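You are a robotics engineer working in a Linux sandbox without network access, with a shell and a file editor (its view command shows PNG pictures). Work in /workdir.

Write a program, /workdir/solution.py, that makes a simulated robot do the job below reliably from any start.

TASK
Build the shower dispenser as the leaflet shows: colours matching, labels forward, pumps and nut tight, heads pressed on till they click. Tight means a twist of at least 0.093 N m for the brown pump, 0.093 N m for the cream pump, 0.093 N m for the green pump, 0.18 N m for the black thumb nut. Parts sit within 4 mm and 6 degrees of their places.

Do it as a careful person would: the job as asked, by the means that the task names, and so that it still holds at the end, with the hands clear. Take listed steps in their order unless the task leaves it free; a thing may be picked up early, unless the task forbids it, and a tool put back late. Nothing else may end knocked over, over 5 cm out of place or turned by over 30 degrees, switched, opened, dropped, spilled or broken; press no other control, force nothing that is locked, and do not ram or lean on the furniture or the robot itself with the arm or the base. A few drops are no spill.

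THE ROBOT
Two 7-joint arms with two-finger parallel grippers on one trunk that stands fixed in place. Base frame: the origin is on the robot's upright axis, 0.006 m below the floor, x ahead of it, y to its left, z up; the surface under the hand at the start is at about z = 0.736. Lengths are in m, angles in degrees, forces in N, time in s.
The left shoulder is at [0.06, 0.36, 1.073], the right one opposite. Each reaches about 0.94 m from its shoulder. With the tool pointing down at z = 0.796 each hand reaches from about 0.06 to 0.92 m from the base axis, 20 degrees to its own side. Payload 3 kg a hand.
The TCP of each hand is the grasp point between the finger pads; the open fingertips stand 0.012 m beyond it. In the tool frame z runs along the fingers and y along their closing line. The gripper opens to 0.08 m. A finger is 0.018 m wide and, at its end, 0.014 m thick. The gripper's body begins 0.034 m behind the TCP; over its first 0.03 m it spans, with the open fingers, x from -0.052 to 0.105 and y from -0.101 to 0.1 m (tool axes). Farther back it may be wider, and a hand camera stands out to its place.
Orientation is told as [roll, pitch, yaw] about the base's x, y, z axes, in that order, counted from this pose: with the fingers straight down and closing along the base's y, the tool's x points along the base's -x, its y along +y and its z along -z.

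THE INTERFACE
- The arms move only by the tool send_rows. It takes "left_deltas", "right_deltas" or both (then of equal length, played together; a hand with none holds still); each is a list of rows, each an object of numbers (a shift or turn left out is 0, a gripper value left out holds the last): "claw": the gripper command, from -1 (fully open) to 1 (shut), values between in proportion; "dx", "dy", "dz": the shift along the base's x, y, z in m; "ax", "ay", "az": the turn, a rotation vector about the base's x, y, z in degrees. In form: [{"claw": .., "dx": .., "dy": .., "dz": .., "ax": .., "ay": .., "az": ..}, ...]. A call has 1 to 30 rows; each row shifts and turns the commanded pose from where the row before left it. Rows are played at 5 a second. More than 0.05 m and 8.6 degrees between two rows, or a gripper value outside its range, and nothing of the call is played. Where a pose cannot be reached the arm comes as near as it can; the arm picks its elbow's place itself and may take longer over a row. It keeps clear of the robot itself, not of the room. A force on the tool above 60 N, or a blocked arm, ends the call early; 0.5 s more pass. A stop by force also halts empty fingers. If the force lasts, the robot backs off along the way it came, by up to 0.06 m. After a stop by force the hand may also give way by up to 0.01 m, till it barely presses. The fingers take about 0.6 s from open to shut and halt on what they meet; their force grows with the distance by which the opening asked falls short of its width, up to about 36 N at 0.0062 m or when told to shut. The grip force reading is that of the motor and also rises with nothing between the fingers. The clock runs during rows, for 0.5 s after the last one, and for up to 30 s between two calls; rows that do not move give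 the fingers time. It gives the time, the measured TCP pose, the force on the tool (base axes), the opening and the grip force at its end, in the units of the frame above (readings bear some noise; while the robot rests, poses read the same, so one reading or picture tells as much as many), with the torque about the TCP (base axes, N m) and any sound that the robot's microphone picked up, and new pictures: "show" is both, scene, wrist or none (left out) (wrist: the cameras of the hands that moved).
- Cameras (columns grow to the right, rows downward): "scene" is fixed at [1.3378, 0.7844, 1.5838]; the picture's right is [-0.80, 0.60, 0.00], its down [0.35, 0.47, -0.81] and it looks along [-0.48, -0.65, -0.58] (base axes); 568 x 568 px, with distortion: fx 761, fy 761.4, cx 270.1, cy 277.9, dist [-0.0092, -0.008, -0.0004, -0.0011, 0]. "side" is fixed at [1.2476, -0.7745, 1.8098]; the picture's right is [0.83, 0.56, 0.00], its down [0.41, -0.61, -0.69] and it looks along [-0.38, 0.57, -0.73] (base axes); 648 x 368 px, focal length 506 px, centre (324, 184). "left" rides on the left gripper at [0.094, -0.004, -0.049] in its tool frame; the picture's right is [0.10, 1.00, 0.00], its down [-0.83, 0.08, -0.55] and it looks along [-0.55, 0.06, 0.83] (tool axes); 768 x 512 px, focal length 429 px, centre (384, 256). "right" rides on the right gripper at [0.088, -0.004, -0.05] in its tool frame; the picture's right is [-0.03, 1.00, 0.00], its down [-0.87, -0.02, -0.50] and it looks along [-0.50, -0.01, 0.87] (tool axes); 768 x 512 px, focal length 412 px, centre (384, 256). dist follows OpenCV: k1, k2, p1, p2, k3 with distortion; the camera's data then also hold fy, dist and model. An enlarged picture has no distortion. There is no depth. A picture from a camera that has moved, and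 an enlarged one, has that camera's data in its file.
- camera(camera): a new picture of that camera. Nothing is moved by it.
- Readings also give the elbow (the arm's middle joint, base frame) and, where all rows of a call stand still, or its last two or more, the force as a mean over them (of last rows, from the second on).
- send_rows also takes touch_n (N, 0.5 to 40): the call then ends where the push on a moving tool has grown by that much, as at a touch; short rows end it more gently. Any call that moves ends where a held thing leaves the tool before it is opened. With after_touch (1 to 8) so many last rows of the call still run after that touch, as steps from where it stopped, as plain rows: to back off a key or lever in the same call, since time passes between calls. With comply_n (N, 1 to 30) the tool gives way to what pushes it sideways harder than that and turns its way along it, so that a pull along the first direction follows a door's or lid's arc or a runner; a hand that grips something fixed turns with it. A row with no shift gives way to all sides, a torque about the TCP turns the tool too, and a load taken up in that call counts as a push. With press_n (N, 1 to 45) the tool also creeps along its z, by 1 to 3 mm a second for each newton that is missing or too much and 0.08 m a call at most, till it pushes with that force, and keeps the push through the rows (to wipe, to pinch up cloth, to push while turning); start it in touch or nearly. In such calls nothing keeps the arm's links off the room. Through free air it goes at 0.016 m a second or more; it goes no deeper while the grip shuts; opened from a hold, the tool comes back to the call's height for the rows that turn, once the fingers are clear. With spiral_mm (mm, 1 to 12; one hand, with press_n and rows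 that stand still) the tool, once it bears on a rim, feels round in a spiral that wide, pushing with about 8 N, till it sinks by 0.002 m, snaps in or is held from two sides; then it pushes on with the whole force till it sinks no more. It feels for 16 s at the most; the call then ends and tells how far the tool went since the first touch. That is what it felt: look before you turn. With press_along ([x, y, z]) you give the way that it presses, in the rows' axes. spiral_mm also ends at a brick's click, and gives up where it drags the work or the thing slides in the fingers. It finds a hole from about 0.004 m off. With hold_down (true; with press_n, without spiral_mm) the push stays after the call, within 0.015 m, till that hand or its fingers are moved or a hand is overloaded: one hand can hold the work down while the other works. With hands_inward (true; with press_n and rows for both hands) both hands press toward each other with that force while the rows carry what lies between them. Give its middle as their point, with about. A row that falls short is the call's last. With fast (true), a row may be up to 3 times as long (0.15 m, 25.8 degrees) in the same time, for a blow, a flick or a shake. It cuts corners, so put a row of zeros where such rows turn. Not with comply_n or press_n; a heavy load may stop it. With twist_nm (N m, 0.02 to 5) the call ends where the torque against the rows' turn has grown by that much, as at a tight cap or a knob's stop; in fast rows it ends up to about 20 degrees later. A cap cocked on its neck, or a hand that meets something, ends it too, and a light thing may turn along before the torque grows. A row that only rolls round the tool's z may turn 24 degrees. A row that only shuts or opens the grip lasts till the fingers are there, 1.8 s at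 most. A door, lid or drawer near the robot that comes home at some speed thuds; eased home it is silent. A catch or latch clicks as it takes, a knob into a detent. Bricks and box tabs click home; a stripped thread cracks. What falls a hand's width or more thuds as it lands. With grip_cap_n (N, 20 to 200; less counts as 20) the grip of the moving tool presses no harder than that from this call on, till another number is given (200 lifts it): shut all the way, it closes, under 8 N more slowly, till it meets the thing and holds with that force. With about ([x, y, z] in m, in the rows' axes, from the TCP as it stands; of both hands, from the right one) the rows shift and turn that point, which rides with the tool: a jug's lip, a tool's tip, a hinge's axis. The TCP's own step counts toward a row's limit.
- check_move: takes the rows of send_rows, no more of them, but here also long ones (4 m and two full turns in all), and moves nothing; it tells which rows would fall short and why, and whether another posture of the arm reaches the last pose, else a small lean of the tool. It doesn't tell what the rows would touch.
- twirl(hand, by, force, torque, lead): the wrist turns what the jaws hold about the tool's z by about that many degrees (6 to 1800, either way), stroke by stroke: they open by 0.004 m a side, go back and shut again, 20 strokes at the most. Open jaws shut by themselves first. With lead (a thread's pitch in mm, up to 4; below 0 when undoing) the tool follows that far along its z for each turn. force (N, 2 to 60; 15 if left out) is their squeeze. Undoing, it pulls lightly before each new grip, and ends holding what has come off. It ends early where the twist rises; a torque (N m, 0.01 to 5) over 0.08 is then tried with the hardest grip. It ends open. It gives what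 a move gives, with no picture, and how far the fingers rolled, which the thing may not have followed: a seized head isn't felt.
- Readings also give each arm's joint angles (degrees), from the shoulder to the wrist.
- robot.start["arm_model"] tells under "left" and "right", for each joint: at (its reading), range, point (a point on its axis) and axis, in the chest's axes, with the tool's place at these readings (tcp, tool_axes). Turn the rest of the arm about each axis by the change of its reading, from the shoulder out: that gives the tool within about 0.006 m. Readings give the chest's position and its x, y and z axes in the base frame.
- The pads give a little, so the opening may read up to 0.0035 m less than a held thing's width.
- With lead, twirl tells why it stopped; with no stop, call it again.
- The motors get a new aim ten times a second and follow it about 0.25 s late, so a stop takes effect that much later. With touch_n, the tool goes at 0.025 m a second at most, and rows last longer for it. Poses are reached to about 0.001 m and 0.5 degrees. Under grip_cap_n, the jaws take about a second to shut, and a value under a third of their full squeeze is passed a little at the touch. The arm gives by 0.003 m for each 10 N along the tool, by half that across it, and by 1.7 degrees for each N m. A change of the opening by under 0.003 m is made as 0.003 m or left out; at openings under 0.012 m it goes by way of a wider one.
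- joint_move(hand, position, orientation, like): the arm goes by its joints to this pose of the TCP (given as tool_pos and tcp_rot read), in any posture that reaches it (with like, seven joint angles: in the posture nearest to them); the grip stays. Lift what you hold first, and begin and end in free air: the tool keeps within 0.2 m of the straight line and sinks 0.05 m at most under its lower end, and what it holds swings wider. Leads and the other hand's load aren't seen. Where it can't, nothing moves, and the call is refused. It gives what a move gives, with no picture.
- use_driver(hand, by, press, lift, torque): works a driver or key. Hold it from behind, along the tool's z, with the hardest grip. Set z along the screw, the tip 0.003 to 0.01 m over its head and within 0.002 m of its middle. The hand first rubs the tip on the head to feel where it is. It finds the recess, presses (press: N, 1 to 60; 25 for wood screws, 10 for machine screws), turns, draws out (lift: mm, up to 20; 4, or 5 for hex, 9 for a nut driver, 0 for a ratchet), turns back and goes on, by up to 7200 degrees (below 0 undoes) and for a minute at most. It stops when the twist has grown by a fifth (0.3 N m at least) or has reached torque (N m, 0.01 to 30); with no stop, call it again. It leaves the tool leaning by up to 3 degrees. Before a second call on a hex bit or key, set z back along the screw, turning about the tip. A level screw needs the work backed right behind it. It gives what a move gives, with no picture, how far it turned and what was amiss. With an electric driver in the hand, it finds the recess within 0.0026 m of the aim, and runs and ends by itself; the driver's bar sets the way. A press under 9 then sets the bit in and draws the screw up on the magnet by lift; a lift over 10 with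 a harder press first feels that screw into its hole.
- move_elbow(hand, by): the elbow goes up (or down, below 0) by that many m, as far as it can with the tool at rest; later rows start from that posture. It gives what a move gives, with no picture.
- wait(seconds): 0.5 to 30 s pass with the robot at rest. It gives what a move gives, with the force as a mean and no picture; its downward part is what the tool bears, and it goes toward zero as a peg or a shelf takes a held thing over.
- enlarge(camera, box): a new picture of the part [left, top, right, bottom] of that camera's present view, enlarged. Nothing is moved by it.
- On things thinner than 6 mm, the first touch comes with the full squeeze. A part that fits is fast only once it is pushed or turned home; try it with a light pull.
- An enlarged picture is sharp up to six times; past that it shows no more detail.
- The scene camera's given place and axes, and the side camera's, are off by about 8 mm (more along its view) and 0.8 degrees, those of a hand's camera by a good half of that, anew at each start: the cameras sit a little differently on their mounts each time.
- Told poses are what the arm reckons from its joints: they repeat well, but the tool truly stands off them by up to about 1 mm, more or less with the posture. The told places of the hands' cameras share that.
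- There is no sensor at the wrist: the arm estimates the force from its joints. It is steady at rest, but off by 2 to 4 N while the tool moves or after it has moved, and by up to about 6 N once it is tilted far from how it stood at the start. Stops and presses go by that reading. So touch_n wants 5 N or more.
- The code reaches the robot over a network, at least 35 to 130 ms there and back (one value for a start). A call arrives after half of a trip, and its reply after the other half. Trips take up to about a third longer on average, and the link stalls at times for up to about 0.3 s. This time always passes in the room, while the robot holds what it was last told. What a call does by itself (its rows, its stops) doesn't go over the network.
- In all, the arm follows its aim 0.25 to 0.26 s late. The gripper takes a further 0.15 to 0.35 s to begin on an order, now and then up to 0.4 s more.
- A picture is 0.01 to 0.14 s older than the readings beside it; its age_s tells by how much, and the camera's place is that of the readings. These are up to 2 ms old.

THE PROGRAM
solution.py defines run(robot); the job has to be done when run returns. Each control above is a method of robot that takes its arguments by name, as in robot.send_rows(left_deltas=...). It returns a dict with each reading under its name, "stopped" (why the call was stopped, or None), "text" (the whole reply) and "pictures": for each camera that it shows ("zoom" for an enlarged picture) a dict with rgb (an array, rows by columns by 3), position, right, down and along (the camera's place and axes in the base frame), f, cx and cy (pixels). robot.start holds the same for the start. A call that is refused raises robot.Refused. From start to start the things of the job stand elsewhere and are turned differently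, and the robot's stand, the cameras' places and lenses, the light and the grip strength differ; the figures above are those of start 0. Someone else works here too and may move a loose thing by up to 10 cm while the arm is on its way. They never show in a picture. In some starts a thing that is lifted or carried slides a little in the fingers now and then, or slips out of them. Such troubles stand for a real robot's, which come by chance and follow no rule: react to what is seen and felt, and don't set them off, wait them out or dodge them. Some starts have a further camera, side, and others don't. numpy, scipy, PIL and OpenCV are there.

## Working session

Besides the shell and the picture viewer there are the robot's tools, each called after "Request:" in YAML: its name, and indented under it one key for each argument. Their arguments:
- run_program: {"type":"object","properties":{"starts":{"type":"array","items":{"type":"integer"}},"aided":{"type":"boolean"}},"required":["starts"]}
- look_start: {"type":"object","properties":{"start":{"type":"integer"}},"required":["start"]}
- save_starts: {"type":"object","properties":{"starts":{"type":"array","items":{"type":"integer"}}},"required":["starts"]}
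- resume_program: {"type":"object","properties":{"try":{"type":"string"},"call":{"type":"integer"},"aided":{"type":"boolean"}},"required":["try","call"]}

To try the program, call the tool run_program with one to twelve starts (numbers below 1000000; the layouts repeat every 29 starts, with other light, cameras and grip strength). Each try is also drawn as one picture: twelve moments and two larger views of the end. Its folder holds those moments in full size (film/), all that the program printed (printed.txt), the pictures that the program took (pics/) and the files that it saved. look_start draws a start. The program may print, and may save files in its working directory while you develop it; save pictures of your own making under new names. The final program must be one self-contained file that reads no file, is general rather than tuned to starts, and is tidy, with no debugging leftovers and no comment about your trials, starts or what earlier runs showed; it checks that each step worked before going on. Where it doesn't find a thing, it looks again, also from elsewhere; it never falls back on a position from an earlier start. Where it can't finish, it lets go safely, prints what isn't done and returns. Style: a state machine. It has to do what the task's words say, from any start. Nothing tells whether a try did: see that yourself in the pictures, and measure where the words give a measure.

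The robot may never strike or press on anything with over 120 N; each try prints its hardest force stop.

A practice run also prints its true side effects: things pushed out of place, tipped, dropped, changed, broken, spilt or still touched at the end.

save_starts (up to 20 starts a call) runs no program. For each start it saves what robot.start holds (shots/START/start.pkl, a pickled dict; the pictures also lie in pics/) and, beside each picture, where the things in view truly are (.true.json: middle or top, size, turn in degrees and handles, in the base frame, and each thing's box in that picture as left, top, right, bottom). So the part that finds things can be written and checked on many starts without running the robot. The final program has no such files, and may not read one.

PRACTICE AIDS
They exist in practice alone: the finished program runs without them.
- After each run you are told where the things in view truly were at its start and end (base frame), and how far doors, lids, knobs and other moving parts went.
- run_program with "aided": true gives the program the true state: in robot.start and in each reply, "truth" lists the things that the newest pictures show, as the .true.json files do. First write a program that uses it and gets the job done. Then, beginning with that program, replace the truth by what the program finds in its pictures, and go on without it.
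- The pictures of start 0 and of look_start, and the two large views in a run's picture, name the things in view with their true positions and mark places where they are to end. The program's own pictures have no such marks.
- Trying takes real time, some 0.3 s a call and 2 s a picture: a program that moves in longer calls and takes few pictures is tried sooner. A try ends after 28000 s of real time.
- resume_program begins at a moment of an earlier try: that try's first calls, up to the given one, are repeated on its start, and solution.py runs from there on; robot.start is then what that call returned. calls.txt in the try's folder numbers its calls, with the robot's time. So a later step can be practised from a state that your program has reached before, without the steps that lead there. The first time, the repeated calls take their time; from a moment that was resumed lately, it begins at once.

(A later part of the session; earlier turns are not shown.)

```bash
cd /workdir; cat src/e_arm.py
```

```text
from d_scene import *
# ---------------------------------------------------------------- the arms

TOOL_DOWN = np.diag([-1.0, 1.0, -1.0])
WIDEST, EMPTY = 0.08, 0.8 * MM


class Trouble(Exception):
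    """A step did not work out; the state machine decides how to go on."""


def balls(radius, xs, ys, zs):
    centres = box(xs, ys, zs)
    return np.c_[centres, np.full(len(centres), radius)] * MM


# Balls (x, y, z, radius) that fill one finger, counted from its pad, and the gripper's body, in tool axes.
FINGER = np.vstack([balls(3, (-6.3, 0, 6.3), (3, 7.3, 11.7), (9.3, 3, -3)), balls(7, (-4, 4), [17.3], [-28])]
                   + [balls(4.5, (-5.5, 0, 5.5), [y], [z]) for y, z in ((12, -9), (15.5, -15), (19, -21))])
PALM = np.vstack([balls(10, (-9, 9), np.linspace(-89, 89, 15), [-44]), balls(22, [0], np.linspace(-80, 80, 11), [-60]),
                  balls(28, [0], np.linspace(-76, 76, 7), (-84, -106)), balls(9, [-44], (-9, 9), (-56, -67, -78)),
                  balls(25, [100], [0], [-68])]
                 + [balls(11, [x], [0], [z]) for x, z in ((38, -92), (53, -86), (68, -80))])
WRIST = np.vstack([balls(47, [0], [0], (-145, -170, -195, -220)), balls(25, (-15, 15), (-78, -50, 50, 78), [-137]),
                   balls(20, (-26, 26), (-15, 15), [-128])])


def pads(width):
    return [(FINGER + [0, width / 2, 0, 0]) * [1, side, 1, 1] for side in (-1, 1)]


def tool_room(tools, widths, obstacles):
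    """The gap between the gripper, at each of these poses, and the obstacles."""
    room = np.full(len(tools), Obstacles.FAR)
    groups = [(PALM, 0, 1.5 * MM), (FINGER, 1, 0), (FINGER * [1, -1, 1, 1], -1, 0), (WRIST, 0, 4 * MM)]
    for group, side, allowance in groups:
        hopeful = room > -2 * MM
        places = (tools @ shift(np.multiply.outer(widths, side * Y / 2)))[hopeful]
        room[hopeful] = np.minimum(room[hopeful], obstacles.gaps(apply(places, group[:, :3]), group[:, 3] + allowance))
    return room


class Chain:
    """The kinematics of one arm, for many postures at once."""

    def __init__(self, model, chest):
        self.at = np.radians(model["at"])
        self.low, self.high = np.radians(model["range"]).T
        self.points, self.axes = apply(chest, model["point"]), unit(model["axis"]) @ chest[:3, :3].T
        self.tool = chest @ pose(Rotation.from_matrix(np.transpose(model["tool_axes"])).as_matrix(), model["tcp"])
        self.twists = np.zeros((7, 4, 4))
        self.twists[:, :3, :3] = np.cross(np.eye(3), self.axes[:, None])
        self.twists[:, :3, 3] = np.cross(self.points, self.axes)
        self.squares = self.twists @ self.twists
        self.rest = np.radians([0, 20, 0, 95, 0, 70, -45])
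        shoulder, upper, elbow, wrist = self.points[1:5]
        forearm = self.axes[4] * np.sign(self.axes[4] @ (wrist - elbow))
        limbs = [(1, shoulder + k * (upper - shoulder), 0.08 - 0.03 * k) for k in (0, 0.25, 0.5, 0.75)]
        limbs += [(3, elbow + k * self.axes[3], 0.057) for k in (-0.06, -0.02, 0.02, 0.06)]
        limbs += [(3, wrist - k * forearm, 0.06) for k in (0.33, 0.28, 0.23)]
        limbs += [(joint, (elbow + end) / 2, 0.057)
                  for joint, end in ((2, upper + 0.25 * (shoulder - upper)), (3, wrist - 0.3 * forearm))]
        inward = -np.sign(shoulder[1]) * self.axes[5]
        limbs += [(4, wrist + k * inward, 0.052) for k in (-0.012, 0.022, 0.056, 0.09)]
        limbs += [(4, wrist - back * forearm + k * inward, 0.045)
                  for back, k in ((0.185, 0.035), (0.15, 0.062), (0.11, 0.08), (0.06, 0.088))]
        self.limb_joints, self.limb_centres, self.limb_radii = (np.array(column) for column in zip(*limbs))

    def links(self, postures):
        change = (np.atleast_2d(postures) - self.at)[..., None, None]
        links = np.eye(4) + np.sin(change) * self.twists + (1 - np.cos(change)) * self.squares
        for joint in range(1, 7):
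            links[:, joint] = links[:, joint - 1] @ links[:, joint]
        return links

    def forward(self, postures):
        return self.links(postures)[:, -1] @ self.tool

    def limbs(self, postures):
        links = self.links(postures)[:, self.limb_joints]
        return (links[..., :3, :3] @ self.limb_centres[..., None])[..., 0] + links[..., :3, 3]

    def jacobian(self, postures):
        links = self.links(postures)
        tools = links[:, -1] @ self.tool
        axes = np.einsum("njab,jb->nja", links[..., :3, :3], self.axes)
        points = np.einsum("njab,jb->nja", links[..., :3, :3], self.points) + links[..., :3, 3]
        return tools, np.concatenate([np.cross(axes, tools[:, None, :3, 3] - points), axes], 2).transpose(0, 2, 1)

    def solve(self, goals, postures, rounds=12, liking=None):
        """Postures near the given ones (drawn towards liking) for these tool poses, and which are reached."""
        postures = np.array(np.broadcast_to(postures, (len(goals), 7)))
        for k in range(rounds):
            tools, jacobian = self.jacobian(postures)
            error = difference(tools, goals)[..., None]
            drift = np.zeros_like(postures)
            if liking is not None and k < rounds - 6:
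                drift = (liking - postures) * [0, 0.2, 0.4, 0.1, 0.25, 0.1, 0]
                drift += 0.8 * (np.clip(postures, self.low + 0.4, self.high - 0.4) - postures)
            elif np.abs(error).max(initial=0) < 1e-4:
                break
            back = jacobian.transpose(0, 2, 1)
            step = drift + (back @ np.linalg.solve(jacobian @ back + 4e-4 * np.eye(6),
                                                   error - jacobian @ drift[..., None]))[..., 0]
            step *= 0.5 / np.maximum(np.abs(step).max(1, keepdims=True), 0.5)
            postures = np.clip(postures + step, self.low + 0.06, self.high - 0.06)
        return postures, norm(error[..., 0]) < 1e-3

    def postures_for(self, goals, swivel=0.0):
        """A natural posture for each tool pose, with the elbow swung out by about swivel radians."""
        seeds = np.tile(self.rest, (len(goals), 1))
        wrists = goals[:, :3, 3] - 0.2 * goals[:, :3, 2] - self.points[0]
        seeds[:, 0] = np.radians(heading(wrists)) * self.axes[0, 2] - 0.8 * swivel
        seeds[:, 2] = swivel
        tools, jacobian = self.jacobian(seeds)
        local = np.swapaxes(tools[:, :3, :3], 1, 2) @ goals[:, :3, :3]
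        roll = np.arctan2(local[:, 1, 0] - local[:, 0, 1], local[:, 0, 0] + local[:, 1, 1])
        seeds[:, 6] += roll * (jacobian[:, 3:, 6] * tools[:, :3, 2]).sum(1)
        return self.solve(goals, seeds, 22, seeds)

    def strain(self, postures):
        """How awkward postures are: 0 for easy ones, above 1 near a joint's stop or a singularity."""
        postures = np.atleast_2d(postures)
        jacobian = self.jacobian(postures)[1] * np.array([1, 1, 1, 0.4, 0.4, 0.4])[:, None]
        agility = np.sqrt(np.abs(np.linalg.eigvalsh(jacobian @ jacobian.transpose(0, 2, 1))[:, 0]))
        spare = np.minimum(postures - self.low, self.high - postures).min(1)
        stretched = np.clip((0.75 - postures[:, 3]) / 0.17, 0, None)
        return (0.025 / (agility + 1e-6)) ** 2 + (0.1 / np.maximum(spare, 1e-3)) ** 2 + stretched ** 2


class Router:
    """Finds postures through which an arm gets to a target posture with a margin to spare."""

    LEVERS, STRIDE = np.array([0.8, 0.8, 0.7, 0.6, 0.3, 0.3, 0.15]), 0.18

    def __init__(self, hand, target, obstacles, margin):
        self.hand, self.chain, self.obstacles, self.margin = hand, hand.chain, obstacles, margin
        self.ends, self.random = np.array([hand.posture, target]), hand.scene.random
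        room = hand.room(self.ends, obstacles)
        self.end_room = np.minimum(room - np.clip(0.3 * room, 0.7 * MM, 2 * MM), 0.6 * margin)

    def between(self, a, b, step):
        return np.linspace(a, b, int(np.abs(b - a) @ self.LEVERS / step) + 2)

    def needed(self, postures):
        from_ends = np.abs(postures[:, None] - self.ends).max(2)
        return np.minimum((self.end_room + 2 * self.margin * from_ends).min(1), self.margin)

    def clear(self, a, b):
        way = self.between(a, b, 0.005)
        needed = self.needed(way)
        batches = [slice(k, None, 20) for k in (10, 0, 5, 15)] + [needed < 0.015]
        return all((self.hand.room(way[k], self.obstacles) >= needed[k]).all() for k in batches if len(way[k]))

    def over_the_top(self):
        """The straight way, or else one that leads through raised copies of its ends."""
        (start, target), tools = self.ends, self.chain.forward(self.ends)
        if self.clear(start, target):
            return [start, target]
        for tools[:, 2, 3] in tools[:, 2, 3].max() + np.array([0.0, 0.05, 0.12, 0.2, 0.3]):
            first, second = self.chain.solve(tools, self.ends)[0]
            for stops in ([first], [second], [first, second]):
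                if all(itertools.starmap(self.clear, itertools.pairwise([start, *stops, target]))):
                    return [start, *stops, target]
        return None

    def by_trial(self):
        """A way found by growing a tree of random stops from each end."""
        start, target = self.ends
        trees = [[[start]], [[target]]]
        for attempt in range(240):
            stop = start + self.random.random(7) * (target - start) + self.random.normal(size=7) * 0.3
            stop[1] -= 0.4 * self.random.random()
            stop = np.clip(stop, self.chain.low + 0.2, self.chain.high - 0.2)
            trails, grown = [min(tree, key=lambda trail: norm(trail[-1] - stop)) for tree in trees], attempt % 2
            if stop[3] > 0.6 and self.clear(trails[grown][-1], stop):
                trees[grown].append(trails[grown] + [stop])
                if self.clear(stop, trails[1 - grown][-1]):
                    return trails[0] + [stop] + trails[1][::-1]
        return None

    def lowered(self, stops):
        """The same way for carrying: in short strides, drawn tight, and as low as the obstacles let it be."""
        def cost(trios):
            points = self.chain.forward(trios.reshape(-1, 7))[:, :3, 3].reshape(3, -1, 3)
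            stretch = np.diff(np.concatenate([trios * self.LEVERS, 1.5 * points], -1), axis=0)
            return np.square(stretch).sum((0, 2)) + 0.3 * np.maximum(points[1, :, 2], floor)

        path = np.vstack([stops[0]] + [self.between(a, b, self.STRIDE)[1:] for a, b in itertools.pairwise(stops)])
        floor = self.chain.forward(self.ends)[:, 2, 3].min()
        for attempt in range(12 * (len(path) - 2)):
            k = np.arange(1 + attempt % min(2, len(path) - 2), len(path) - 1, 2)
            tried = path[k] + self.random.random((len(k), 1)) * ((path[k - 1] + path[k + 1]) / 2 - path[k])
            offsets = self.random.normal(-0.5 * Z, size=(len(k), 3)) * self.random.uniform(0, 0.02)
            tried = self.chain.solve(shift(offsets) @ self.chain.forward(tried), tried, 2)[0]
            trios = np.array([path[k - 1], tried, path[k + 1]])
            better = np.flatnonzero((cost(trios) < cost(path[[k - 1, k, k + 1]])) & (self.chain.strain(tried) < 1.2))
            if len(better):
                way = np.linspace(trios[::2, better], tried[better], 7)[1:].reshape(-1, 7)
                spare = self.hand.room(way, self.obstacles) - self.needed(way)
                better = better[spare.reshape(12, -1).min(0) > 2 * MM]
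                path[k[better]] = tried[better]
            k = self.random.choice(k)
            if len(path) > 3 and len(self.between(*path[[k - 1, k + 1]], self.STRIDE)) == 2 \
                    and self.clear(*path[[k - 1, k + 1]]):
                path = np.delete(path, k, 0)
        return list(path)

    def stops(self):
        stops = self.over_the_top() or self.by_trial()
        return self.lowered(stops) if stops and self.hand.load else stops


class Hand:
    """One arm with its gripper and camera."""

    def __init__(self, robot, name, scene):
        start = robot.start
        self.robot, self.name, self.scene, self.other = robot, name, scene, None
        self.chain = Chain(start["arm_model"][name], pose(np.transpose(start["chest axes"]), start["chest position"]))
        self.load = self.hold = self.grip = self.illusion = None
        self.clicked = False
        self.note(start)
        self.haven, self.mount = self.pose, Mount()
        self.lens = inverse(self.pose) @ View(start["pictures"][name]).told
        self.berth = pose(TOOL_DOWN, self.chain.points[0] * [1, 1.65, 1] + [0.33, 0, 0.12])

    # -- calls

    def note(self, reply, aim=None):
        """Takes in the readings of a call. aim is the pose that the arm is told to hold, where that is known."""
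        def read(key):
            return np.array(reply[f"{self.name}_{key}"], float)

        self.pose = pose(Rotation.from_euler("xyz", read("tcp_rot"), degrees=True).as_matrix() @ TOOL_DOWN,
                         read("tool_pos"))
        self.aim = self.pose if aim is None or apart(aim, self.pose, 3 * MM, 2.5) > 1 else aim
        self.posture, self.width = np.radians(read("joint angles")), float(read("gripper_width"))
        self.stopped = reply["stopped"] or ""
        self.clicked |= re.search("heard.*(snap|click)", reply["text"]) is not None
        if self.load:
            self.load.pose = self.pose @ self.hold
            if self.width < EMPTY or "left the tool" in self.stopped:
                part, self.load = self.load, None
                part.lose()
                raise Trouble(f"the {part.name} slipped out of the fingers")

    def rows(self, step, count, claw=None, **options):
        """Plays one step, a shift and a rotation vector, cut into so many rows."""
        row = dict(zip(("dx", "dy", "dz", "ax", "ay", "az"), (np.r_[step[:3], np.degrees(step[3:])] / count).tolist()))
        if claw is not None:
            row["claw"] = float(np.clip(claw, -1, 1))
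        reply = self.robot.send_rows(**{f"{self.name}_deltas": [row] * count}, **options)
        if reply["stopped"]:
            gone = reply[f"{self.name}_tool_pos"] - self.aim[:3, 3]
            step = step * (gone @ step[:3]) / (step[:3] @ step[:3] + 1e-12)
        unsure = {"press_n", "twist_nm"} & set(options) or "measured" in (reply["stopped"] or "")
        self.note(reply, None if unsure else nudged(self.aim, step))

    def slide(self, goal, pace=0.02, **options):
        """Goes straight to a pose, pace metres a row. Tells whether it went all the way."""
        step, count = difference(self.aim, goal), len(line(self.aim, goal, pace, 7))
        for batch in np.array_split(range(count), (count + 29) // 30):
            self.rows(step * len(batch) / count, len(batch), **options)
            if self.stopped:
                return False
        return True

    def enter(self, goal):
        """Goes gently to a pose among the things. Tells whether it got there, or very nearly."""
        return self.slide(goal, 0.005, touch_n=7) or apart(self.pose, goal, 2.5 * MM, 3) < 1

    def withdraw(self, way):
        """Goes to free air by these offsets from where the tool is. Tells whether nothing held it back."""
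        stops = shift(way) @ self.aim
        self.haven = stops[-1]
        return all(self.slide(stop, touch_n=15) for stop in stops)

    def press_down(self):
        """Pushes down, first gently and then hard, till a click is heard. Tells whether it was."""
        for force in (22, 40):
            if not self.clicked and self.slide(shift(-0.045 * Z) @ self.aim, 0.004, touch_n=force):
                break
        return self.clicked

    def twirl(self, degrees, lead):
        """Runs what is between the fingers down its thread till it gets stiff. Gives the angle that it went."""
        reply = self.robot.twirl(hand=self.name, by=float(degrees), force=20, torque=0.08, lead=lead)
        self.note(reply)
        return reply["fingers rolled"]

    def wring(self, torque, opening):
        """Grips and twists, bearing down so that the work does not turn along. Tells whether the torque was reached."""
        bearing, twist = np.r_[-5 * MM * Z, 0 * Z], np.r_[0 * Z, np.radians(-30) * Z]
        self.jaws(0)
        self.rows(bearing, 2)
        for _ in range(2):
            self.rows(twist, 30, twist_nm=torque)
            if self.stopped:
                break
        else:
            self.rows(-bearing, 2)
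        tight = "torque" in self.stopped
        self.jaws(opening)
        return tight

    def jaws(self, width):
        self.rows(np.zeros(6), 2, claw=1 - 2 * width / WIDEST)

    def take(self, part, grip, hold):
        """Notes that the fingers hold a part, whose pose in tool axes is hold."""
        self.load, self.grip, self.hold, self.clicked, self.illusion = part, grip, hold, False, None

    def sighted(self, eye):
        """Takes in the load's pose as one picture gave it. One picture tells distance poorly, but errs the same way
        each time: the first after a grip mostly shows that error, and later ones how the load has slid."""
        hold = inverse(self.pose) @ self.load.pose
        slip = (hold @ inverse(self.hold))[:3, 3]
        sight = unit(slip - apply(inverse(self.pose), eye))
        spread, error, doubt = ((0.6, 0.6, 1.4), 0, 3) if self.illusion is None else ((1, 1, 1), self.illusion, 1)
        weighted = sight / np.square(spread)
        self.illusion = (weighted @ slip + error / doubt ** 2) / (weighted @ sight + 1 / doubt ** 2)
        self.hold = shift(-self.illusion * sight) @ hold

    def let_go(self, width):
        self.load = None
        self.jaws(width)

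    def swing_to(self, posture, goal=None):
        goal = self.chain.forward(posture)[0] if goal is None else goal
        with warnings.catch_warnings(action="ignore"):
            angles = Rotation.from_matrix(goal[:3, :3] @ TOOL_DOWN).as_euler("xyz", degrees=True)
        self.haven = None
        self.note(self.robot.joint_move(hand=self.name, position=goal[:3, 3].tolist(), orientation=angles.tolist(),
                                        like=np.degrees(posture).tolist()), goal)
        if self.stopped:
            raise Trouble(f"the {self.name} arm was stopped: {self.stopped}")
        self.haven = self.aim

    def picture(self):
        picture = self.robot.camera(camera=self.name)["pictures"][self.name]
        return self.scene.balance(View(picture, self.mount, self.pose, self.width))

    # -- room

    def bulk(self, postures):
        """Balls that fill the whole arm at these postures: their centres and radii."""
        tool = np.vstack([WRIST[:4], balls(50, [0], (-65, 0, 65), [-80]), balls(35, [90], [0], [-72]),
                          balls(35, [0], (-35, 35), [-15])])
        centres = np.concatenate([self.chain.limbs(postures), apply(self.chain.forward(postures), tool[:, :3])], 1)
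        return centres, np.r_[self.chain.limb_radii, tool[:, 3]]

    def limb_room(self, postures, obstacles):
        return obstacles.gaps(self.chain.limbs(postures)[:, 2:], self.chain.limb_radii[2:] + 3 * MM)

    def room(self, postures, obstacles):
        """The gap that the arm and its load leave to the obstacles and to the other arm."""
        tools = self.chain.forward(postures)
        room = np.minimum(tool_room(tools, self.width, obstacles), self.limb_room(postures, obstacles))
        if self.load:
            room = np.minimum(room, obstacles.gaps(apply(tools @ self.hold, self.load.shape.rough_skin), 0.0))
        (mine, radii), (theirs, others) = self.bulk(postures), self.other.bulk(self.other.posture)
        between = norm(mine[:, :, None] - theirs[0]) - radii[:, None] - others
        return np.minimum(room, between.min((1, 2)) - 0.1)

    def near(self, tools):
        """Which tool poses put the wrist within the arm's length, and not in front of the other shoulder."""
        wrists = tools[:, :3, 3] - 0.207 * tools[:, :3, 2]
        return (norm(wrists - self.chain.points[0]) < 0.81) & (norm(wrists - self.other.chain.points[0]) > 0.38)

    def reach(self, tools, obstacles):
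        """For each tool pose, a posture whose limbs are clear, and its cost: infinite where there is none."""
        postures, costs = np.tile(self.chain.rest, (len(tools), 1)), np.full(len(tools), np.inf)
        hopeful = self.near(tools)
        cramped = np.zeros(len(tools), bool)
        for swivel in (0.0, -0.9, 0.9, -0.45, 0.45, -1.6, 1.6):
            todo = np.flatnonzero((hopeful if abs(swivel) in (0, 0.9) else cramped) & (costs > 0.7))
            if len(todo):
                found, reached = self.chain.postures_for(tools[todo], swivel)
                strain, room = self.chain.strain(found), self.limb_room(found, obstacles)
                cost = strain + 0.1 * abs(swivel) + 0.05 * found[:, 4] ** 2 + 2.5 * (1 - room / Obstacles.FAR) ** 2
                cramped[todo] |= reached & (room < Obstacles.FAR)
                better = reached & (strain < 1.2) & (room > 3 * MM) & (cost < costs[todo])
                postures[todo[better]], costs[todo[better]] = found[better], cost[better]
        return postures, costs

    def reach_along(self, tools, ways, obstacles):
        """Like reach(), where the arm must also go each of these ways. Gives the postures at the first way's end."""
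        postures, costs = self.reach(tools, obstacles)
        able, ends = np.flatnonzero(np.isfinite(costs)), postures.copy()
        for way in ways[::-1] if len(able) else ():
            moved = postures[able]
            for offset in along(np.broadcast_to(way, (len(tools),) + way.shape[-2:])[able], 0.04)[1:]:
                moved, reached = self.chain.solve(shift(offset) @ tools[able], moved)
                easy = reached & (self.chain.strain(moved) < 1.5) & (self.limb_room(moved, obstacles) > 3 * MM)
                costs[able[~easy]] = np.inf
            ends[able] = moved
        return ends, costs

    # -- travel

    def swing(self, start, end, goal=None):
        """Goes from one posture to another, in legs that are short and nearly straight."""
        path = self.chain.forward(np.linspace(start, end, 9))[:, :3, 3]
        bulge, change = path - np.linspace(path[0], path[-1], 9), np.abs(end - start)
        if (change < [0.8, 0.8, 0.8, 0.8, 1.0, 1.0, 2.5]).all() and norm(bulge).max() < 0.1 and bulge[:, 2].min() > -0.03:
            try:
                return self.swing_to(end, goal)
            except self.robot.Refused:
                if change.max() < 0.2:
                    raise
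        self.swing(start, (start + end) / 2)
        return self.swing((start + end) / 2, end, goal)

    def travel(self, target, goal=None):
        """Takes the arm through free air to a posture, whose tool pose is goal."""
        if goal is not self.berth and not self.other.load:
            self.other.park()
        obstacles = self.scene.obstacles(without=[self.load])
        routers = (Router(self, target, obstacles, margin) for margin in (0.022, 0.016, 0.01, 0.006))
        stops = next(filter(None, map(Router.stops, routers)), None)
        if not stops:
            raise Trouble(f"the {self.name} arm finds no clear way")
        for start, end in itertools.pairwise(stops):
            self.swing(start, end, goal if end is stops[-1] else None)

    def choose(self, tools, costs, margin=0.015):
        """The best of these tool poses to go to: its whole cost, its posture and the pose; or None."""
        obstacles = self.scene.obstacles(without=[self.load])
        keep = np.flatnonzero(np.isfinite(costs) & self.near(tools))
        keep = keep[np.argsort(costs[keep])[:400]]
        keep = keep[tool_room(tools[keep], self.width, obstacles) > margin]
        postures, strain = self.reach(tools[keep], obstacles)
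        total = costs[keep] + strain + 0.12 * np.abs(postures - self.posture).max(1, initial=0)
        if not np.isfinite(total).any():
            return None
        return total.min(), postures[total.argmin()], tools[keep[total.argmin()]]

    def aims(self, eyes, target):
        """Tool poses that point the camera from each eye at the target, rolled in twelve ways, and their costs."""
        cameras = frame(target - np.atleast_2d(eyes), [0.6, 0.79, 0.1], eyes)[:, None] @ turn(Z, np.arange(0, 360, 30))
        tools = cameras @ inverse(self.lens @ self.mount.pose)
        lean = angle(tools[..., :3, 2], -Z)
        return tools, np.where(lean < 75, (lean / 70) ** 2, np.inf)

    @property
    def parked(self):
        return norm(self.pose[:3, 3] - self.berth[:3, 3]) < 0.02

    def park(self):
        """Takes the arm up and to its own side, out of the other's way."""
        if not self.parked:
            self.travel(self.chain.postures_for(self.berth[None])[0][0], self.berth)
```

```bash
cd /workdir; cat src/f_plan.py
```

```text
from e_arm import *
# ---------------------------------------------------------------- planning

ANY_LEAN = np.arange(-170, 181, 10)
LEAST_GAP, RAKE_OPENING = 0.6 * MM, 8 * MM
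# How high over its seat a part starts its way down, and how far the tool may lean from its axis then.
RISE = {"bottle": 0.055, "pump": 0.085, "plate": 0.045, "nut": 0.032, "head": 0.036}
SEAT_LEAN = {"bottle": 25, "pump": 100, "plate": 22, "nut": 7, "head": 13}


def hold(point, width, cost, closings=ALL_ROUND, leans=ANY_LEAN, backs=(3,), rolls=(0,), cants=(0,)):
    """Ways to take a part at a point (mm, degrees). The tool is turned round the part's axis, canted towards one
    finger, leant round its closing line, rolled round its own axis, and kept so far back."""
    closing, lean, back, roll, cant = np.array(list(itertools.product(closings, leans, backs, rolls, cants)), float).T
    poses = turn(Z, closing) @ turn(X, cant) @ turn(Y, lean) @ pose(TOOL_DOWN) @ turn(Z, roll)
    return np.array(point), poses @ shift(np.outer(-back * MM, Z)), width, cost + 0.03 * np.abs(back - backs[0])


HOLDS = {
    "bottle": [hold((0, 0, MOUTH), 21.6, 0, leans=(0, -10, 10, -20, 20), backs=(2, 4)),
               hold((0, 0, SHOULDER), 45, 0.5, SQUARE, np.arange(-30, 31, 10), (-8, 0)),
               *(hold((0, 0, z), 45, cost, SQUARE, np.arange(-130, 131, 10), (4, 14, 22))
                 for z, cost in ((25, 1), (42, 0.7), (60, 0.7)))],
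    "pump": [hold((0, 0, COLLAR / 2), 29.7, 0, backs=(2, 5)),
             hold((0, 0, 13), 29.7, 0.3, leans=np.arange(-50, 51, 10), backs=[5]),
             *(hold((0, 0, COLLAR / 2), width, cost, leans=(-90, 90), backs=[back], rolls=(-roll, roll))
               for roll, width, back, cost in ((90, COLLAR, 20, 1.5), (70, 24.5, 20, 2.5), (50, 29, 20, 2.5),
                                               (20, 33, 9, 1.5))),
             *(hold((0, 0, z), width, cost) for z, width, cost in
               ((29, 13.1, 1.2), (37, 6.3, 1.2), (42, 6.3, 1.5), (-12, 11.3, 0.8), (-16, 11.3, 1.2),
                (-38, 3.8, 2), (-50, 3.8, 2.3), (-62, 3.8, 2.6)))],
    "plate": [hold((x, LIP_Y, LIP), 2, (x / 55) ** 2, (0, 180), np.arange(-40, 41, 5), (0, 1, 2, 3))
              for x in (0, -31, 31, -55, 55)],
    "nut": [hold((0, 0, 9.6), 23.2, 0, backs=(4, 6)), hold((0, 0, 13), 23.2, 0.3, backs=(4, 6)),
            hold((0, 0, 13), 23.2, 1.2, leans=np.arange(-50, 51, 5), backs=[10])],
    "head": [*(hold((0, 0, z), 24.1, cost, backs=(5, 2, 7)) for z, cost in ((HEAD / 2, 0), (14, 0.3), (3, 0.6))),
             hold((0, 0, 14), 24.1, 1.2, leans=np.arange(-50, 51, 5), backs=[10]),
             hold((0, 0, HEAD / 2), 28, 2, backs=[7], cants=(-22, 22)),
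             hold((0, -25, 14), 6.3, 1.5, (90, 270), backs=(2, 5)),
             hold((0, -13.5, 10), 51, 1.2, (0, 180, -12, 12, 168, 192), backs=(3, 7), cants=(0, -22, 22))],
}


@dataclass
class Grips:
    """Poses of the tool in a part's own frame, each with its width and cost."""
    poses: np.ndarray
    widths: np.ndarray
    costs: np.ndarray

    def __getitem__(self, index):
        return Grips(self.poses[index], self.widths[index], self.costs[index])

    @property
    def leans(self):
        return angle(self.poses[..., :3, 2], -Z)


@dataclass
class Move:
    """One way to take a part and set it down. entry is the tool's pose in the part's frame before the fingers shut.
    The ways are offsets of the tool from where it grips or lets go."""
    hand: Hand
    grip: Grips
    cost: float
    pick_posture: np.ndarray
    entry: np.ndarray = None
    opening: float = 0.0
    way_in: np.ndarray = None
    way_out: np.ndarray = None
    purpose: str = None
    goal: np.ndarray = None
    way_down: np.ndarray = None
    way_back: np.ndarray = None
    place_posture: np.ndarray = None


@cache
def grips_of(kind, shape, scale):
    found = [(shift(point * scale) @ poses, np.full(len(poses), width * scale), costs)
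             for point, poses, width, costs in HOLDS[kind]]
    grips = Grips(*map(np.concatenate, zip(*found)))
    return grips[tool_room(grips.poses, grips.widths + 2 * MM, Obstacles(shape.skin)) > LEAST_GAP]


@cache
def rakes(depth):
    """Tool poses for pushing along x: the lowest so many metres of the fingers are just behind and above the origin."""
    leans = np.concatenate([turn(Y, np.arange(-48, 49, 12)), turn(X, (-24, -12, 12, 24))])
    turns = (turn(Z, SQUARE)[:, None] @ leans @ pose(TOOL_DOWN)).reshape(-1, 4, 4)
    fingers = np.vstack(pads(RAKE_OPENING))
    x, y, z = np.moveaxis(apply(turns, fingers[:, :3]) + np.outer(fingers[:, 3], X - Z), -1, 0)
    low = z < z.min(1, keepdims=True) + depth
    return shift(-np.c_[x.max(1, where=low, initial=-1), y.mean(1, where=low), z.min(1)]) @ turns


def way_room(tools, widths, ways, obstacles):
    """The least gap that the gripper leaves on a way from each pose."""
    room, widths = np.full(len(tools), Obstacles.FAR), np.broadcast_to(widths, len(tools))
    for offset in along(ways):
        hopeful = room > LEAST_GAP
        moved = (shift(offset) @ tools)[hopeful]
        room[hopeful] = np.minimum(room[hopeful], tool_room(moved, widths[hopeful], obstacles))
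    return room


def ways_back(tools, widths, obstacles):
    """For each pose, a clear way between it and free air for the open gripper, and the gap on that way."""
    back = -tools[:, :3, 2]
    ways, room = np.zeros((len(tools), 1, 3)), np.zeros(len(tools))
    for direction in (back, back * 0 + Z, unit(back * [1, 1, 0.15])):
        todo = room <= LEAST_GAP
        ways[todo, 0] = 0.05 * direction[todo]
        room[todo] = way_room(tools[todo], np.broadcast_to(widths, len(tools))[todo], ways[todo], obstacles)
    return ways, room


def tightness(room):
    return np.where(room > LEAST_GAP, 1.5 * np.exp(-room / (2.5 * MM)), np.inf)


class Planner:
    """Finds a hand, a grip and clear ways to bring one part nearer to its seat."""

    def __init__(self, scene, hands, part, place=None, others=None, hasty=False):
        self.scene, self.hands, self.part = scene, hands, part
        self.others = others or scene.obstacles(without=[part])
        self.holder = next((hand for hand in hands if hand.load is part and place is None), None)
        self.builder = min(hands, key=lambda hand: norm(hand.chain.points[0] - scene.seat(part)[:3, 3]))
        self.place, self.hasty = part.pose if place is None else place, hasty
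        if part.round and 20 < tilt(self.place) < 160 and not self.holder:
            self.place = frame(self.place[:3, 2], Z, self.place[:3, 3])

    def supposing(self, place):
        """A planner that tries only the plain ways of taking the part, from another place."""
        return Planner(self.scene, self.hands, self.part, place, self.others, hasty=True)

    # -- taking the part

    @cached_property
    def everything(self):
        return Obstacles(np.vstack([self.others.points, apply(self.place, self.part.shape.skin)]), self.scene.ground)

    def gaps_along(self, place, way):
        skin = apply(place, self.part.shape.rough_skin)
        return self.scene.clearance(skin + along(way, 0.006)[:, None], [self.part])

    def exits(self):
        """Ways on which the part itself comes free."""
        if tilt(self.place) < 25 and self.place[2, 3] > self.scene.ground(self.place[:3, 3]) + 5 * MM \
                and self.scene.holds(self.place[:3, 3]):
            return [np.outer([0.01, RISE[self.part.kind]], unit(self.place[:3, 2] + Z))]
        ways = [np.array([0.01 * Z, 0.06 * Z])]
        if self.hasty:
            return ways
        ways += [np.array([0.01 * (Z + side), 0.05 * (Z + side)]) for side in 0.6 * compass(ALL_ROUND[::3])]
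        ways += [np.array([0.004 * Z + 0.002 * side, 0.02 * Z + length * side])
                 for length in (0.06, 0.12) for side in compass(ALL_ROUND[::2])]
        exits = []
        for way in ways:
            gaps = self.gaps_along(self.place, np.vstack([way, way[-1] + 0.06 * Z]))
            if gaps.min() > min(gaps[0], 0) - 0.5 * MM and gaps[-3:].min() > 5 * MM and gaps[5:].min() > MM:
                exits.append((norm(way[-1, :2]) - 8 * gaps.mean(), way))
        return [way for _, way in sorted(exits, key=lambda item: item[0])[:12]]

    @cached_property
    def picks(self):
        """The first halves of all moves, the cheapest first."""
        if self.holder:
            grip = Grips(inverse(self.holder.hold), self.holder.width + 2 * MM, self.holder.grip.costs)
            return [Move(self.holder, grip, 0.0, self.holder.posture)]
        grips = grips_of(self.part.kind, self.part.shape, self.scene.unit)
        grips = grips[grips.costs < 1] if self.hasty else grips
        grips = grips[angle((self.place @ grips.poses)[:, :3, 2], -Z) < 72]
        grips = grips[tool_room(self.place @ grips.poses, grips.widths + 5 * MM, self.others) > LEAST_GAP]
        tools, count = self.place @ grips.poses, len(grips.costs)
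        costs, openings, ways_in = np.full(count, np.inf), np.zeros(count), np.zeros((count, 1, 3))
        for spare, extra in ((0.012, 0), (0.005, 0.8)):
            todo = np.isinf(costs)
            openings[todo] = grips.widths[todo] + spare
            ways_in[todo], room = ways_back(tools[todo], openings[todo], self.everything)
            costs[todo] = tightness(room) + extra
        ways_out, squeeze = np.zeros((count, 2, 3)), np.full(count, np.inf)
        for rank, way in enumerate(self.exits()):
            todo = np.flatnonzero(np.isfinite(costs) & (squeeze > 0.1 + 0.03 * rank))
            cost = tightness(way_room(tools[todo], grips.widths[todo], way, self.others)) + 0.03 * rank
            better = cost < squeeze[todo]
            ways_out[todo[better]], squeeze[todo[better]] = way, cost[better]
        costs = np.maximum(costs, squeeze) + grips.costs + (angle(tools[:, :3, 2], -Z) / 70) ** 2 + self.scene.dread(tools)
        keep, picks = np.flatnonzero(np.isfinite(costs)), []
        for hand in self.hands:
            above, strain = hand.reach_along(tools[keep], [ways_in[keep], ways_out[keep]], self.others)
            picks += [Move(hand, grips[k], cost, posture, grips.poses[k], openings[k], ways_in[k], ways_out[k])
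                      for k, cost, posture in zip(keep, costs[keep] + strain, above) if cost < np.inf]
        return sorted(picks, key=lambda pick: pick.cost)

    @property
    def pick_cost(self):
        return self.picks[0].cost if self.picks else np.inf

    # -- setting it down

    def cheapest(self, purpose, goals, goal_costs, rise, dislike):
        """The cheapest move to any of the goals and that goal's number. dislike(grip) adds to a grip's cost."""
        ranked = sorted(((pick.cost + dislike(pick.grip), pick) for pick in self.picks), key=lambda item: item[0])
        best, least, tried, way_down = (None, None), np.inf, set(), np.array([rise * Z])
        for cost, pick in ranked:
            if cost + goal_costs.min(initial=np.inf) + 0.3 + 0.03 * len(tried) >= least or len(tried) > 120:
                break
            hand, grip = pick.hand, pick.grip
            key = (hand.name, *(grip.poses[2] if self.part.round else grip.poses[:3]).round(2).ravel())
            if key in tried:
                continue
            tried.add(key)
            tools = goals @ grip.poses
            lean = angle(tools[:, :3, 2], -Z)
            total = cost + goal_costs + (lean / 90) ** 2
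            keep = np.flatnonzero((lean < 102) & hand.near(tools) & (total < least))
            keep = keep[tool_room(tools[keep], grip.widths + 8 * MM, self.others) > LEAST_GAP]
            keep = keep[np.argsort(total[keep])[:80]]
            ways, room = ways_back(tools[keep], grip.widths + 8 * MM, self.others)
            room = np.minimum(room, way_room(tools[keep], grip.widths, way_down, self.others))
            keep, ways, room = (values[room > LEAST_GAP] for values in (keep, ways, room))
            above, strain = hand.reach_along(tools[keep], [way_down, ways], self.others)
            total = total[keep] + tightness(room) + strain + self.scene.dread(tools[keep])
            total += 0.08 * np.abs(above - pick.pick_posture).max(1, initial=0)
            if total.min(initial=np.inf) < least:
                k, least = total.argmin(), total.min()
                best = replace(pick, cost=least, purpose=purpose, goal=goals[keep[k]], way_down=way_down,
                               way_back=ways[k], place_posture=above[k]), keep[k]
        return best

    def leading_on(self, purpose, goals, rests, costs, rise, sequel, dislike=lambda grip: 0):
        """A cheap move to one of the goals, such that sequel() finds a next move from where the part then rests."""
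        for _ in range(2 if self.hasty else 5):
            move, k = self.cheapest(purpose, goals, costs, rise, dislike)
            if not move or sequel(self.supposing(rests[k])):
                return move
            steps = difference(rests, rests[k])
            alike = (norm(steps[:, 3:]) < 0.8) | (self.part.round and tilt(rests[k]) < 20)
            costs = costs + np.where(alike & (norm(steps[:, :3]) < 0.04), np.inf, 0.3 * alike)
        return None

    def to_seat(self):
        part = self.part
        seat = shift(Z * PUMP_PERCH * self.scene.unit * (part.kind == "pump")) @ self.scene.seat(part)
        goals = seat @ turn(Z, np.arange(0, 360, 15) if part.round else [0])

        def dislike(grip):
            weak = grip.costs > (0.9 if part.kind in ("bottle", "plate") else 0.5)
            askew = part.kind == "head" and abs(grip.poses[1, 1]) > 0.3
            return np.inf if grip.leans > SEAT_LEAN[part.kind] or weak or askew else grip.leans / 60

        return self.cheapest("seat", goals, np.zeros(len(goals)), RISE[part.kind], dislike)[0]

    def to_rack(self):
        holes = self.scene.at(RACK_HOLES)
        depths = np.outer(np.r_[np.arange(-65, -12, 4), 8], Z) * self.scene.unit
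        holes = holes[self.scene.clearance(holes[:, None] + depths, [self.part, self.scene.fixture]) > 6 * MM]
        drop, spin, hole = box((0, 8, 22), np.arange(0, 360, 20), range(len(holes))).reshape(-1, 3).T
        rests = shift(holes[hole.astype(int)]) @ turn(Z, spin)
        goals = shift(np.outer(drop * MM, Z)) @ rests

        def dislike(grip):
            out_of_sight = apply(inverse(grip.poses), self.part.core)[0] < -0.015
            return 2.0 * out_of_sight

        return self.leading_on("rack", goals, rests, drop / 20, RISE["pump"], Planner.to_seat, dislike)

    def spot_costs(self, points, radius=0.02):
        """How unfit places are for the part: too near other things, or too far from the arms that need it."""
        def distance(height):
            standing = self.others.points[self.others.points[:, 2] > self.scene.fixture.pose[2, 3] + height]
            return cKDTree(thinned(standing[:, :2], 0.003)).query(points[:, :2])[0]

        def stretch(hands):
            return np.min([norm((points - hand.chain.points[0])[:, :2]) for hand in hands], axis=0)

        room = distance(MM) - radius
        takers = {pick.hand for pick in self.picks if pick.cost < self.pick_cost + 2} or self.hands
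        return (2 * np.exp(-room / 0.02) + 3 * np.exp(-distance(0.035) / 0.05)
                + sum(15 * np.clip(stretch(hands) - 0.73, 0, None) for hands in (takers, [self.builder])))

    def spots(self, radius):
        """Free places with their costs: on the board and, for small parts, on top of the rack or the fitted plate."""
        scene, inset, plate = self.scene, radius / MM + 10, self.scene.parts["plate", "steel"]
        cells = scene.at(box(np.arange(BOARD_X[0] + inset, BOARD_X[1] - inset, 10),
                             np.arange(BOARD_Y[0] + inset, BOARD_Y[1] - inset, 10), [0]))
        costs, found = self.spot_costs(cells, radius) + 0.2 * scene.random.random(len(cells)), []
        for _ in range(16):
            found.append((cells[costs.argmin()], costs.min()))
            costs[norm(cells - found[-1][0]) < 0.06] = np.inf
        if self.part.kind in ("nut", "head"):
            found += [(ledge, 3.5) for ledge in scene.at((RACK_HOLES[1:] + RACK_HOLES[:-1]) / 2)]
            if scene.parts["nut", "black"].done:
                found += [(ledge, 3.5) for ledge in apply(plate.pose, box((-52, 52), [40], [PLATE]) * scene.unit)]
        spots, costs = map(np.array, zip(*found))
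        turns = (turn(Z, ALL_ROUND[::3])[:, None] @ turn(Y, np.array([0, -0.75, 0.75]) * min(SEAT_LEAN[self.part.kind], 40)))
        tools = (shift(spots + 0.02 * Z)[:, None, None] @ turns @ pose(TOOL_DOWN)).reshape(-1, 4, 4)
        able = tool_room(tools, 0.04, self.others) > LEAST_GAP
        able[able] = np.isfinite(self.builder.reach(tools[able], self.others)[1])
        costs += 2.5 * ~able.reshape(len(spots), -1).any(1)
        return [(spots[k], costs[k]) for k in np.argsort(costs)[:7]]

    def to_spot(self, up, sequel):
        """A move that sets the part on a free spot, with this direction of its own upward."""
        if not self.picks:
            return None
        shape, goals, rests, costs = self.part.shape, [], [], []
        spins, now = turn(Z, ALL_ROUND[::3]), self.place[2, :3]
        lie = swing(up, Z) @ shift(-shape.middle)
        slants = [slant for slant in (0, 10, 20) if slant == 0 or (angle(now, up) > 50 and self.part.kind != "bottle")]
        for spot, cost in self.spots(min(norm(apply(lie, shape.corners)[:, :2]).max(), 0.042)):
            for slant, drop in itertools.product(slants, (0, 0.005)):
                leaning = turn(lie[:3, :3] @ np.cross(now, up) + 1e-9 * X, slant) @ lie
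                rest, goal = (shift(spot + Z * (rise - apply(way, shape.corners)[:, 2].min())) @ spins @ way
                              for way, rise in ((lie, 0), (leaning, drop)))
                skins = apply(rest, shape.rough_skin)
                free = np.minimum(*(self.others.gaps(skins + rise * Z, 0.0) for rise in (0.012, 0.04))) > 0.0105
                goals, rests = goals + list(goal[free]), rests + list(rest[free])
                costs += [cost + 80 * drop + slant / 30] * free.sum()
        return self.leading_on("spot", *map(np.array, (goals, rests, costs)), 0.04, sequel) if goals else None

    def to_stand(self):
        """A move after which the part stands ready for its seat."""
        return self.to_rack() if self.part.kind == "pump" else self.to_spot(Z, Planner.to_seat)

    def onward(self):
        return self.to_seat() or self.to_stand()

    def aside(self, sequel=onward):
        """A move that lays the part on a free spot: much as it lies now, or on its side if it is upside down."""
        now = self.place[2, :3]
        sides = compass(np.array({"bottle": SQUARE, "head": (14, 166)}.get(self.part.kind, ALL_ROUND[::3])))
        if self.part.kind == "plate" or (tilt(self.place) < 45 and self.part.kind != "pump"):
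            return self.to_spot(Z, sequel)
        if self.part.round and 20 < tilt(self.place) < 160:
            return self.to_spot(unit(now * [1, 1, 0]), sequel)
        nearest = sides[np.argsort(angle(sides, now))[:1 + (tilt(self.place) > 150)]]
        return next(filter(None, (self.to_spot(side, sequel) for side in nearest)), None)

    # -- sliding it

    def slides(self, purpose, tools, costs, opening, place, bearings=np.nan):
        """Moves that slide the part from a place, with the tool at one of these poses; the most promising first.
        A pose with a bearing serves only for that direction."""
        way_in, centre = np.array([0.04 * Z]), apply(place, self.part.core)
        able = np.any([hand.near(tools) for hand in self.hands], axis=0)
        able[able] = way_room(tools[able], opening, way_in, self.everything) > LEAST_GAP
        able[able] = np.min([hand.reach(tools[able], self.others)[1] for hand in self.hands], axis=0) < np.inf
        costs = costs + self.scene.dread(tools)
        ways = np.concatenate([length * compass(ALL_ROUND) for length in (0.02, 0.03, 0.06, 0.1, 0.16)])[:, None]
        ways = ways[np.argsort(3 * norm(ways[:, 0]) + self.spot_costs(centre + ways[:, 0]))]
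        while len(ways):
            way, ways, options = ways[0], ways[1:], []
            keep = np.flatnonzero(able & ~(np.abs(wrap(bearings - heading(way[0]))) > 5))
            if not len(keep):
                continue
            gaps = self.gaps_along(place, way + 0.3 * MM * Z)
            if gaps.min() < np.clip(gaps[0], -3 * MM, 0) - MM:
                continue
            keep = keep[way_room(tools[keep], opening, np.vstack([way, way + way_in]), self.others) > 1.5 * MM]
            keep = keep[np.argsort(costs[keep])[:100]]
            for hand in self.hands:
                above, strain = hand.reach_along(tools[keep], [way_in, way], self.others)
                options += [Move(hand, None, cost, posture, inverse(self.place) @ tool, opening, way_in, way, purpose)
                            for tool, cost, posture in zip(tools[keep], costs[keep] + strain, above) if cost < np.inf]
            if options:
                ways = ways[norm(ways - way)[:, 0] > 0.25 * norm(way[0])]
                yield replace(min(options, key=lambda move: move.cost), goal=shift(way[0]) @ place)

    def rake(self):
        """A move that sets the fingertips down behind the part and pushes it to where it is easier to take."""
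        skin, centre = apply(self.place, self.part.shape.skin), apply(self.place, self.part.core)
        place, bearings, anchors, found = self.place, ALL_ROUND, [centre], []
        if self.part.kind == "plate":
            bearings = bearings[np.abs(compass(bearings) @ place[:3, 0]) < 0.4]
            anchors = apply(place, box(np.arange(-68, 69, 17), [LIP_Y], [0]) * self.scene.unit)
            if tilt(place) > 1:
                place = shift(np.r_[place[:2, 3], self.scene.fixture.pose[2, 3]]) @ turn(Z, heading(place[:3, 0]))
        for bearing, anchor, depth in itertools.product(bearings, anchors, (0.007, 0.011, 0.02)):
            lane = shift(anchor) @ turn(Z, bearing)
            ahead, askew = apply(inverse(lane), skin), abs(apply(inverse(lane), centre)[1])
            ahead = ahead[np.abs(ahead[:, 1]) < 0.02]
            level = min(ahead[:, 2].max(), ahead[:, 2].min() + 0.03) - depth
            tools = lane @ shift([ahead[ahead[:, 2] > level, 0].min() - 3 * MM, 0, level]) @ rakes(depth)
            found.append((tools, angle(tools[:, :3, 2], -Z) / 60 + 30 * askew + 0.007 / depth, [bearing] * len(tools)))
        tools, costs, bearings = map(np.concatenate, zip(*found))
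        moves = list(itertools.islice(self.slides("rake", tools, costs, RAKE_OPENING, place, bearings), 10))
        costs = [0.5 * move.cost + self.supposing(move.goal).pick_cost for move in moves]
        if np.isfinite(costs).any():
            return moves[np.argmin(costs)]
        return moves[0] if moves and self.gain(moves[0]) > 0.1 else None

    def shove(self):
        """A move that pinches a lying pump's tube or stem and slides the pump to where it can be lifted.

        The fingers may stand askew: the pump then swivels as they shut.
        """
        grips = grips_of(self.part.kind, self.part.shape, self.scene.unit)
        for yaw, z in itertools.product((0, 15, -15, 30, -30, 45, -45), (-50, 37)):
            pivot = apply(self.place, z * self.scene.unit * Z)
            place = about(pivot, turn(Z, yaw)) @ self.place
            tools = place @ grips.poses[grips.widths < 8 * MM]
            tools = tools[(norm(tools[:, :3, 3] - pivot) < 0.015) & (angle(tools[:, :3, 2], -Z) < 45)]
            opening = 0.018 + 0.03 * np.tan(np.radians(abs(yaw)))
            moves = self.slides("shove", tools, angle(tools[:, :3, 2], -Z) / 40, opening, place)
            moves = list(itertools.islice(moves, 25))
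            picks = [len(Planner(self.scene, self.hands, self.part, move.goal, self.others).picks) for move in moves]
            if any(picks):
                return moves[np.argmax(picks)]
        return None

    # -- choosing

    def gain(self, move):
        return np.subtract(*self.spot_costs(apply(np.array([self.place, move.goal]), self.part.core)))

    def anywhere(self):
        """Any move that takes the part to where there is more room, or nearer to the arms."""
        move = self.aside(bool) or self.to_spot(self.place[2, :3], bool)
        if self.holder or (move and self.gain(move) > 0.5):
            return move
        return (self.shove() if self.part.kind == "pump" and not move else None) or self.rake() or move

    def best(self, barred=()):
        """The move that brings the part nearest to its seat, leaving out some purposes; or None."""
        ways = {"seat": self.to_seat, "rack": self.to_stand, "aside": self.aside, "anywhere": self.anywhere}
        return next(filter(None, (way() for purpose, way in ways.items() if purpose not in barred)), None)


def boxed_in(scene, hands, part):
    """Whether a part will be much harder to take once the parts before it are in their seats."""
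    earlier = {other: scene.seat(other) for other in scene.parts.values()
               if STEPS.index(other.kind) <= STEPS.index(part.kind) and other is not part}
    if part.kind == STEPS[0] or norm(part.centre - scene.holder.middle) > 0.3:
        return False
    later = Planner(scene.supposing(earlier), hands, part).pick_cost
    return later > 2.5 and later >= Planner(scene.supposing(dict.fromkeys(earlier)), hands, part).pick_cost + 1


def hindrance(scene, hands, part):
    """A loose part that keeps this one from being taken and can be taken itself, or None."""
    near = [other for other in scene.loose() if other is not part and norm(other.centre - part.centre) < 0.25]
    gone = dict.fromkeys(near)
    if Planner(scene.supposing(gone), hands, part).picks:
        for other in sorted(near, key=lambda other: -norm(other.centre - part.centre)):
            del gone[other]
            if not Planner(scene.supposing(gone), hands, part).picks:
                if Planner(scene, hands, other).picks:
                    return other
                gone[other] = None
    return None
```

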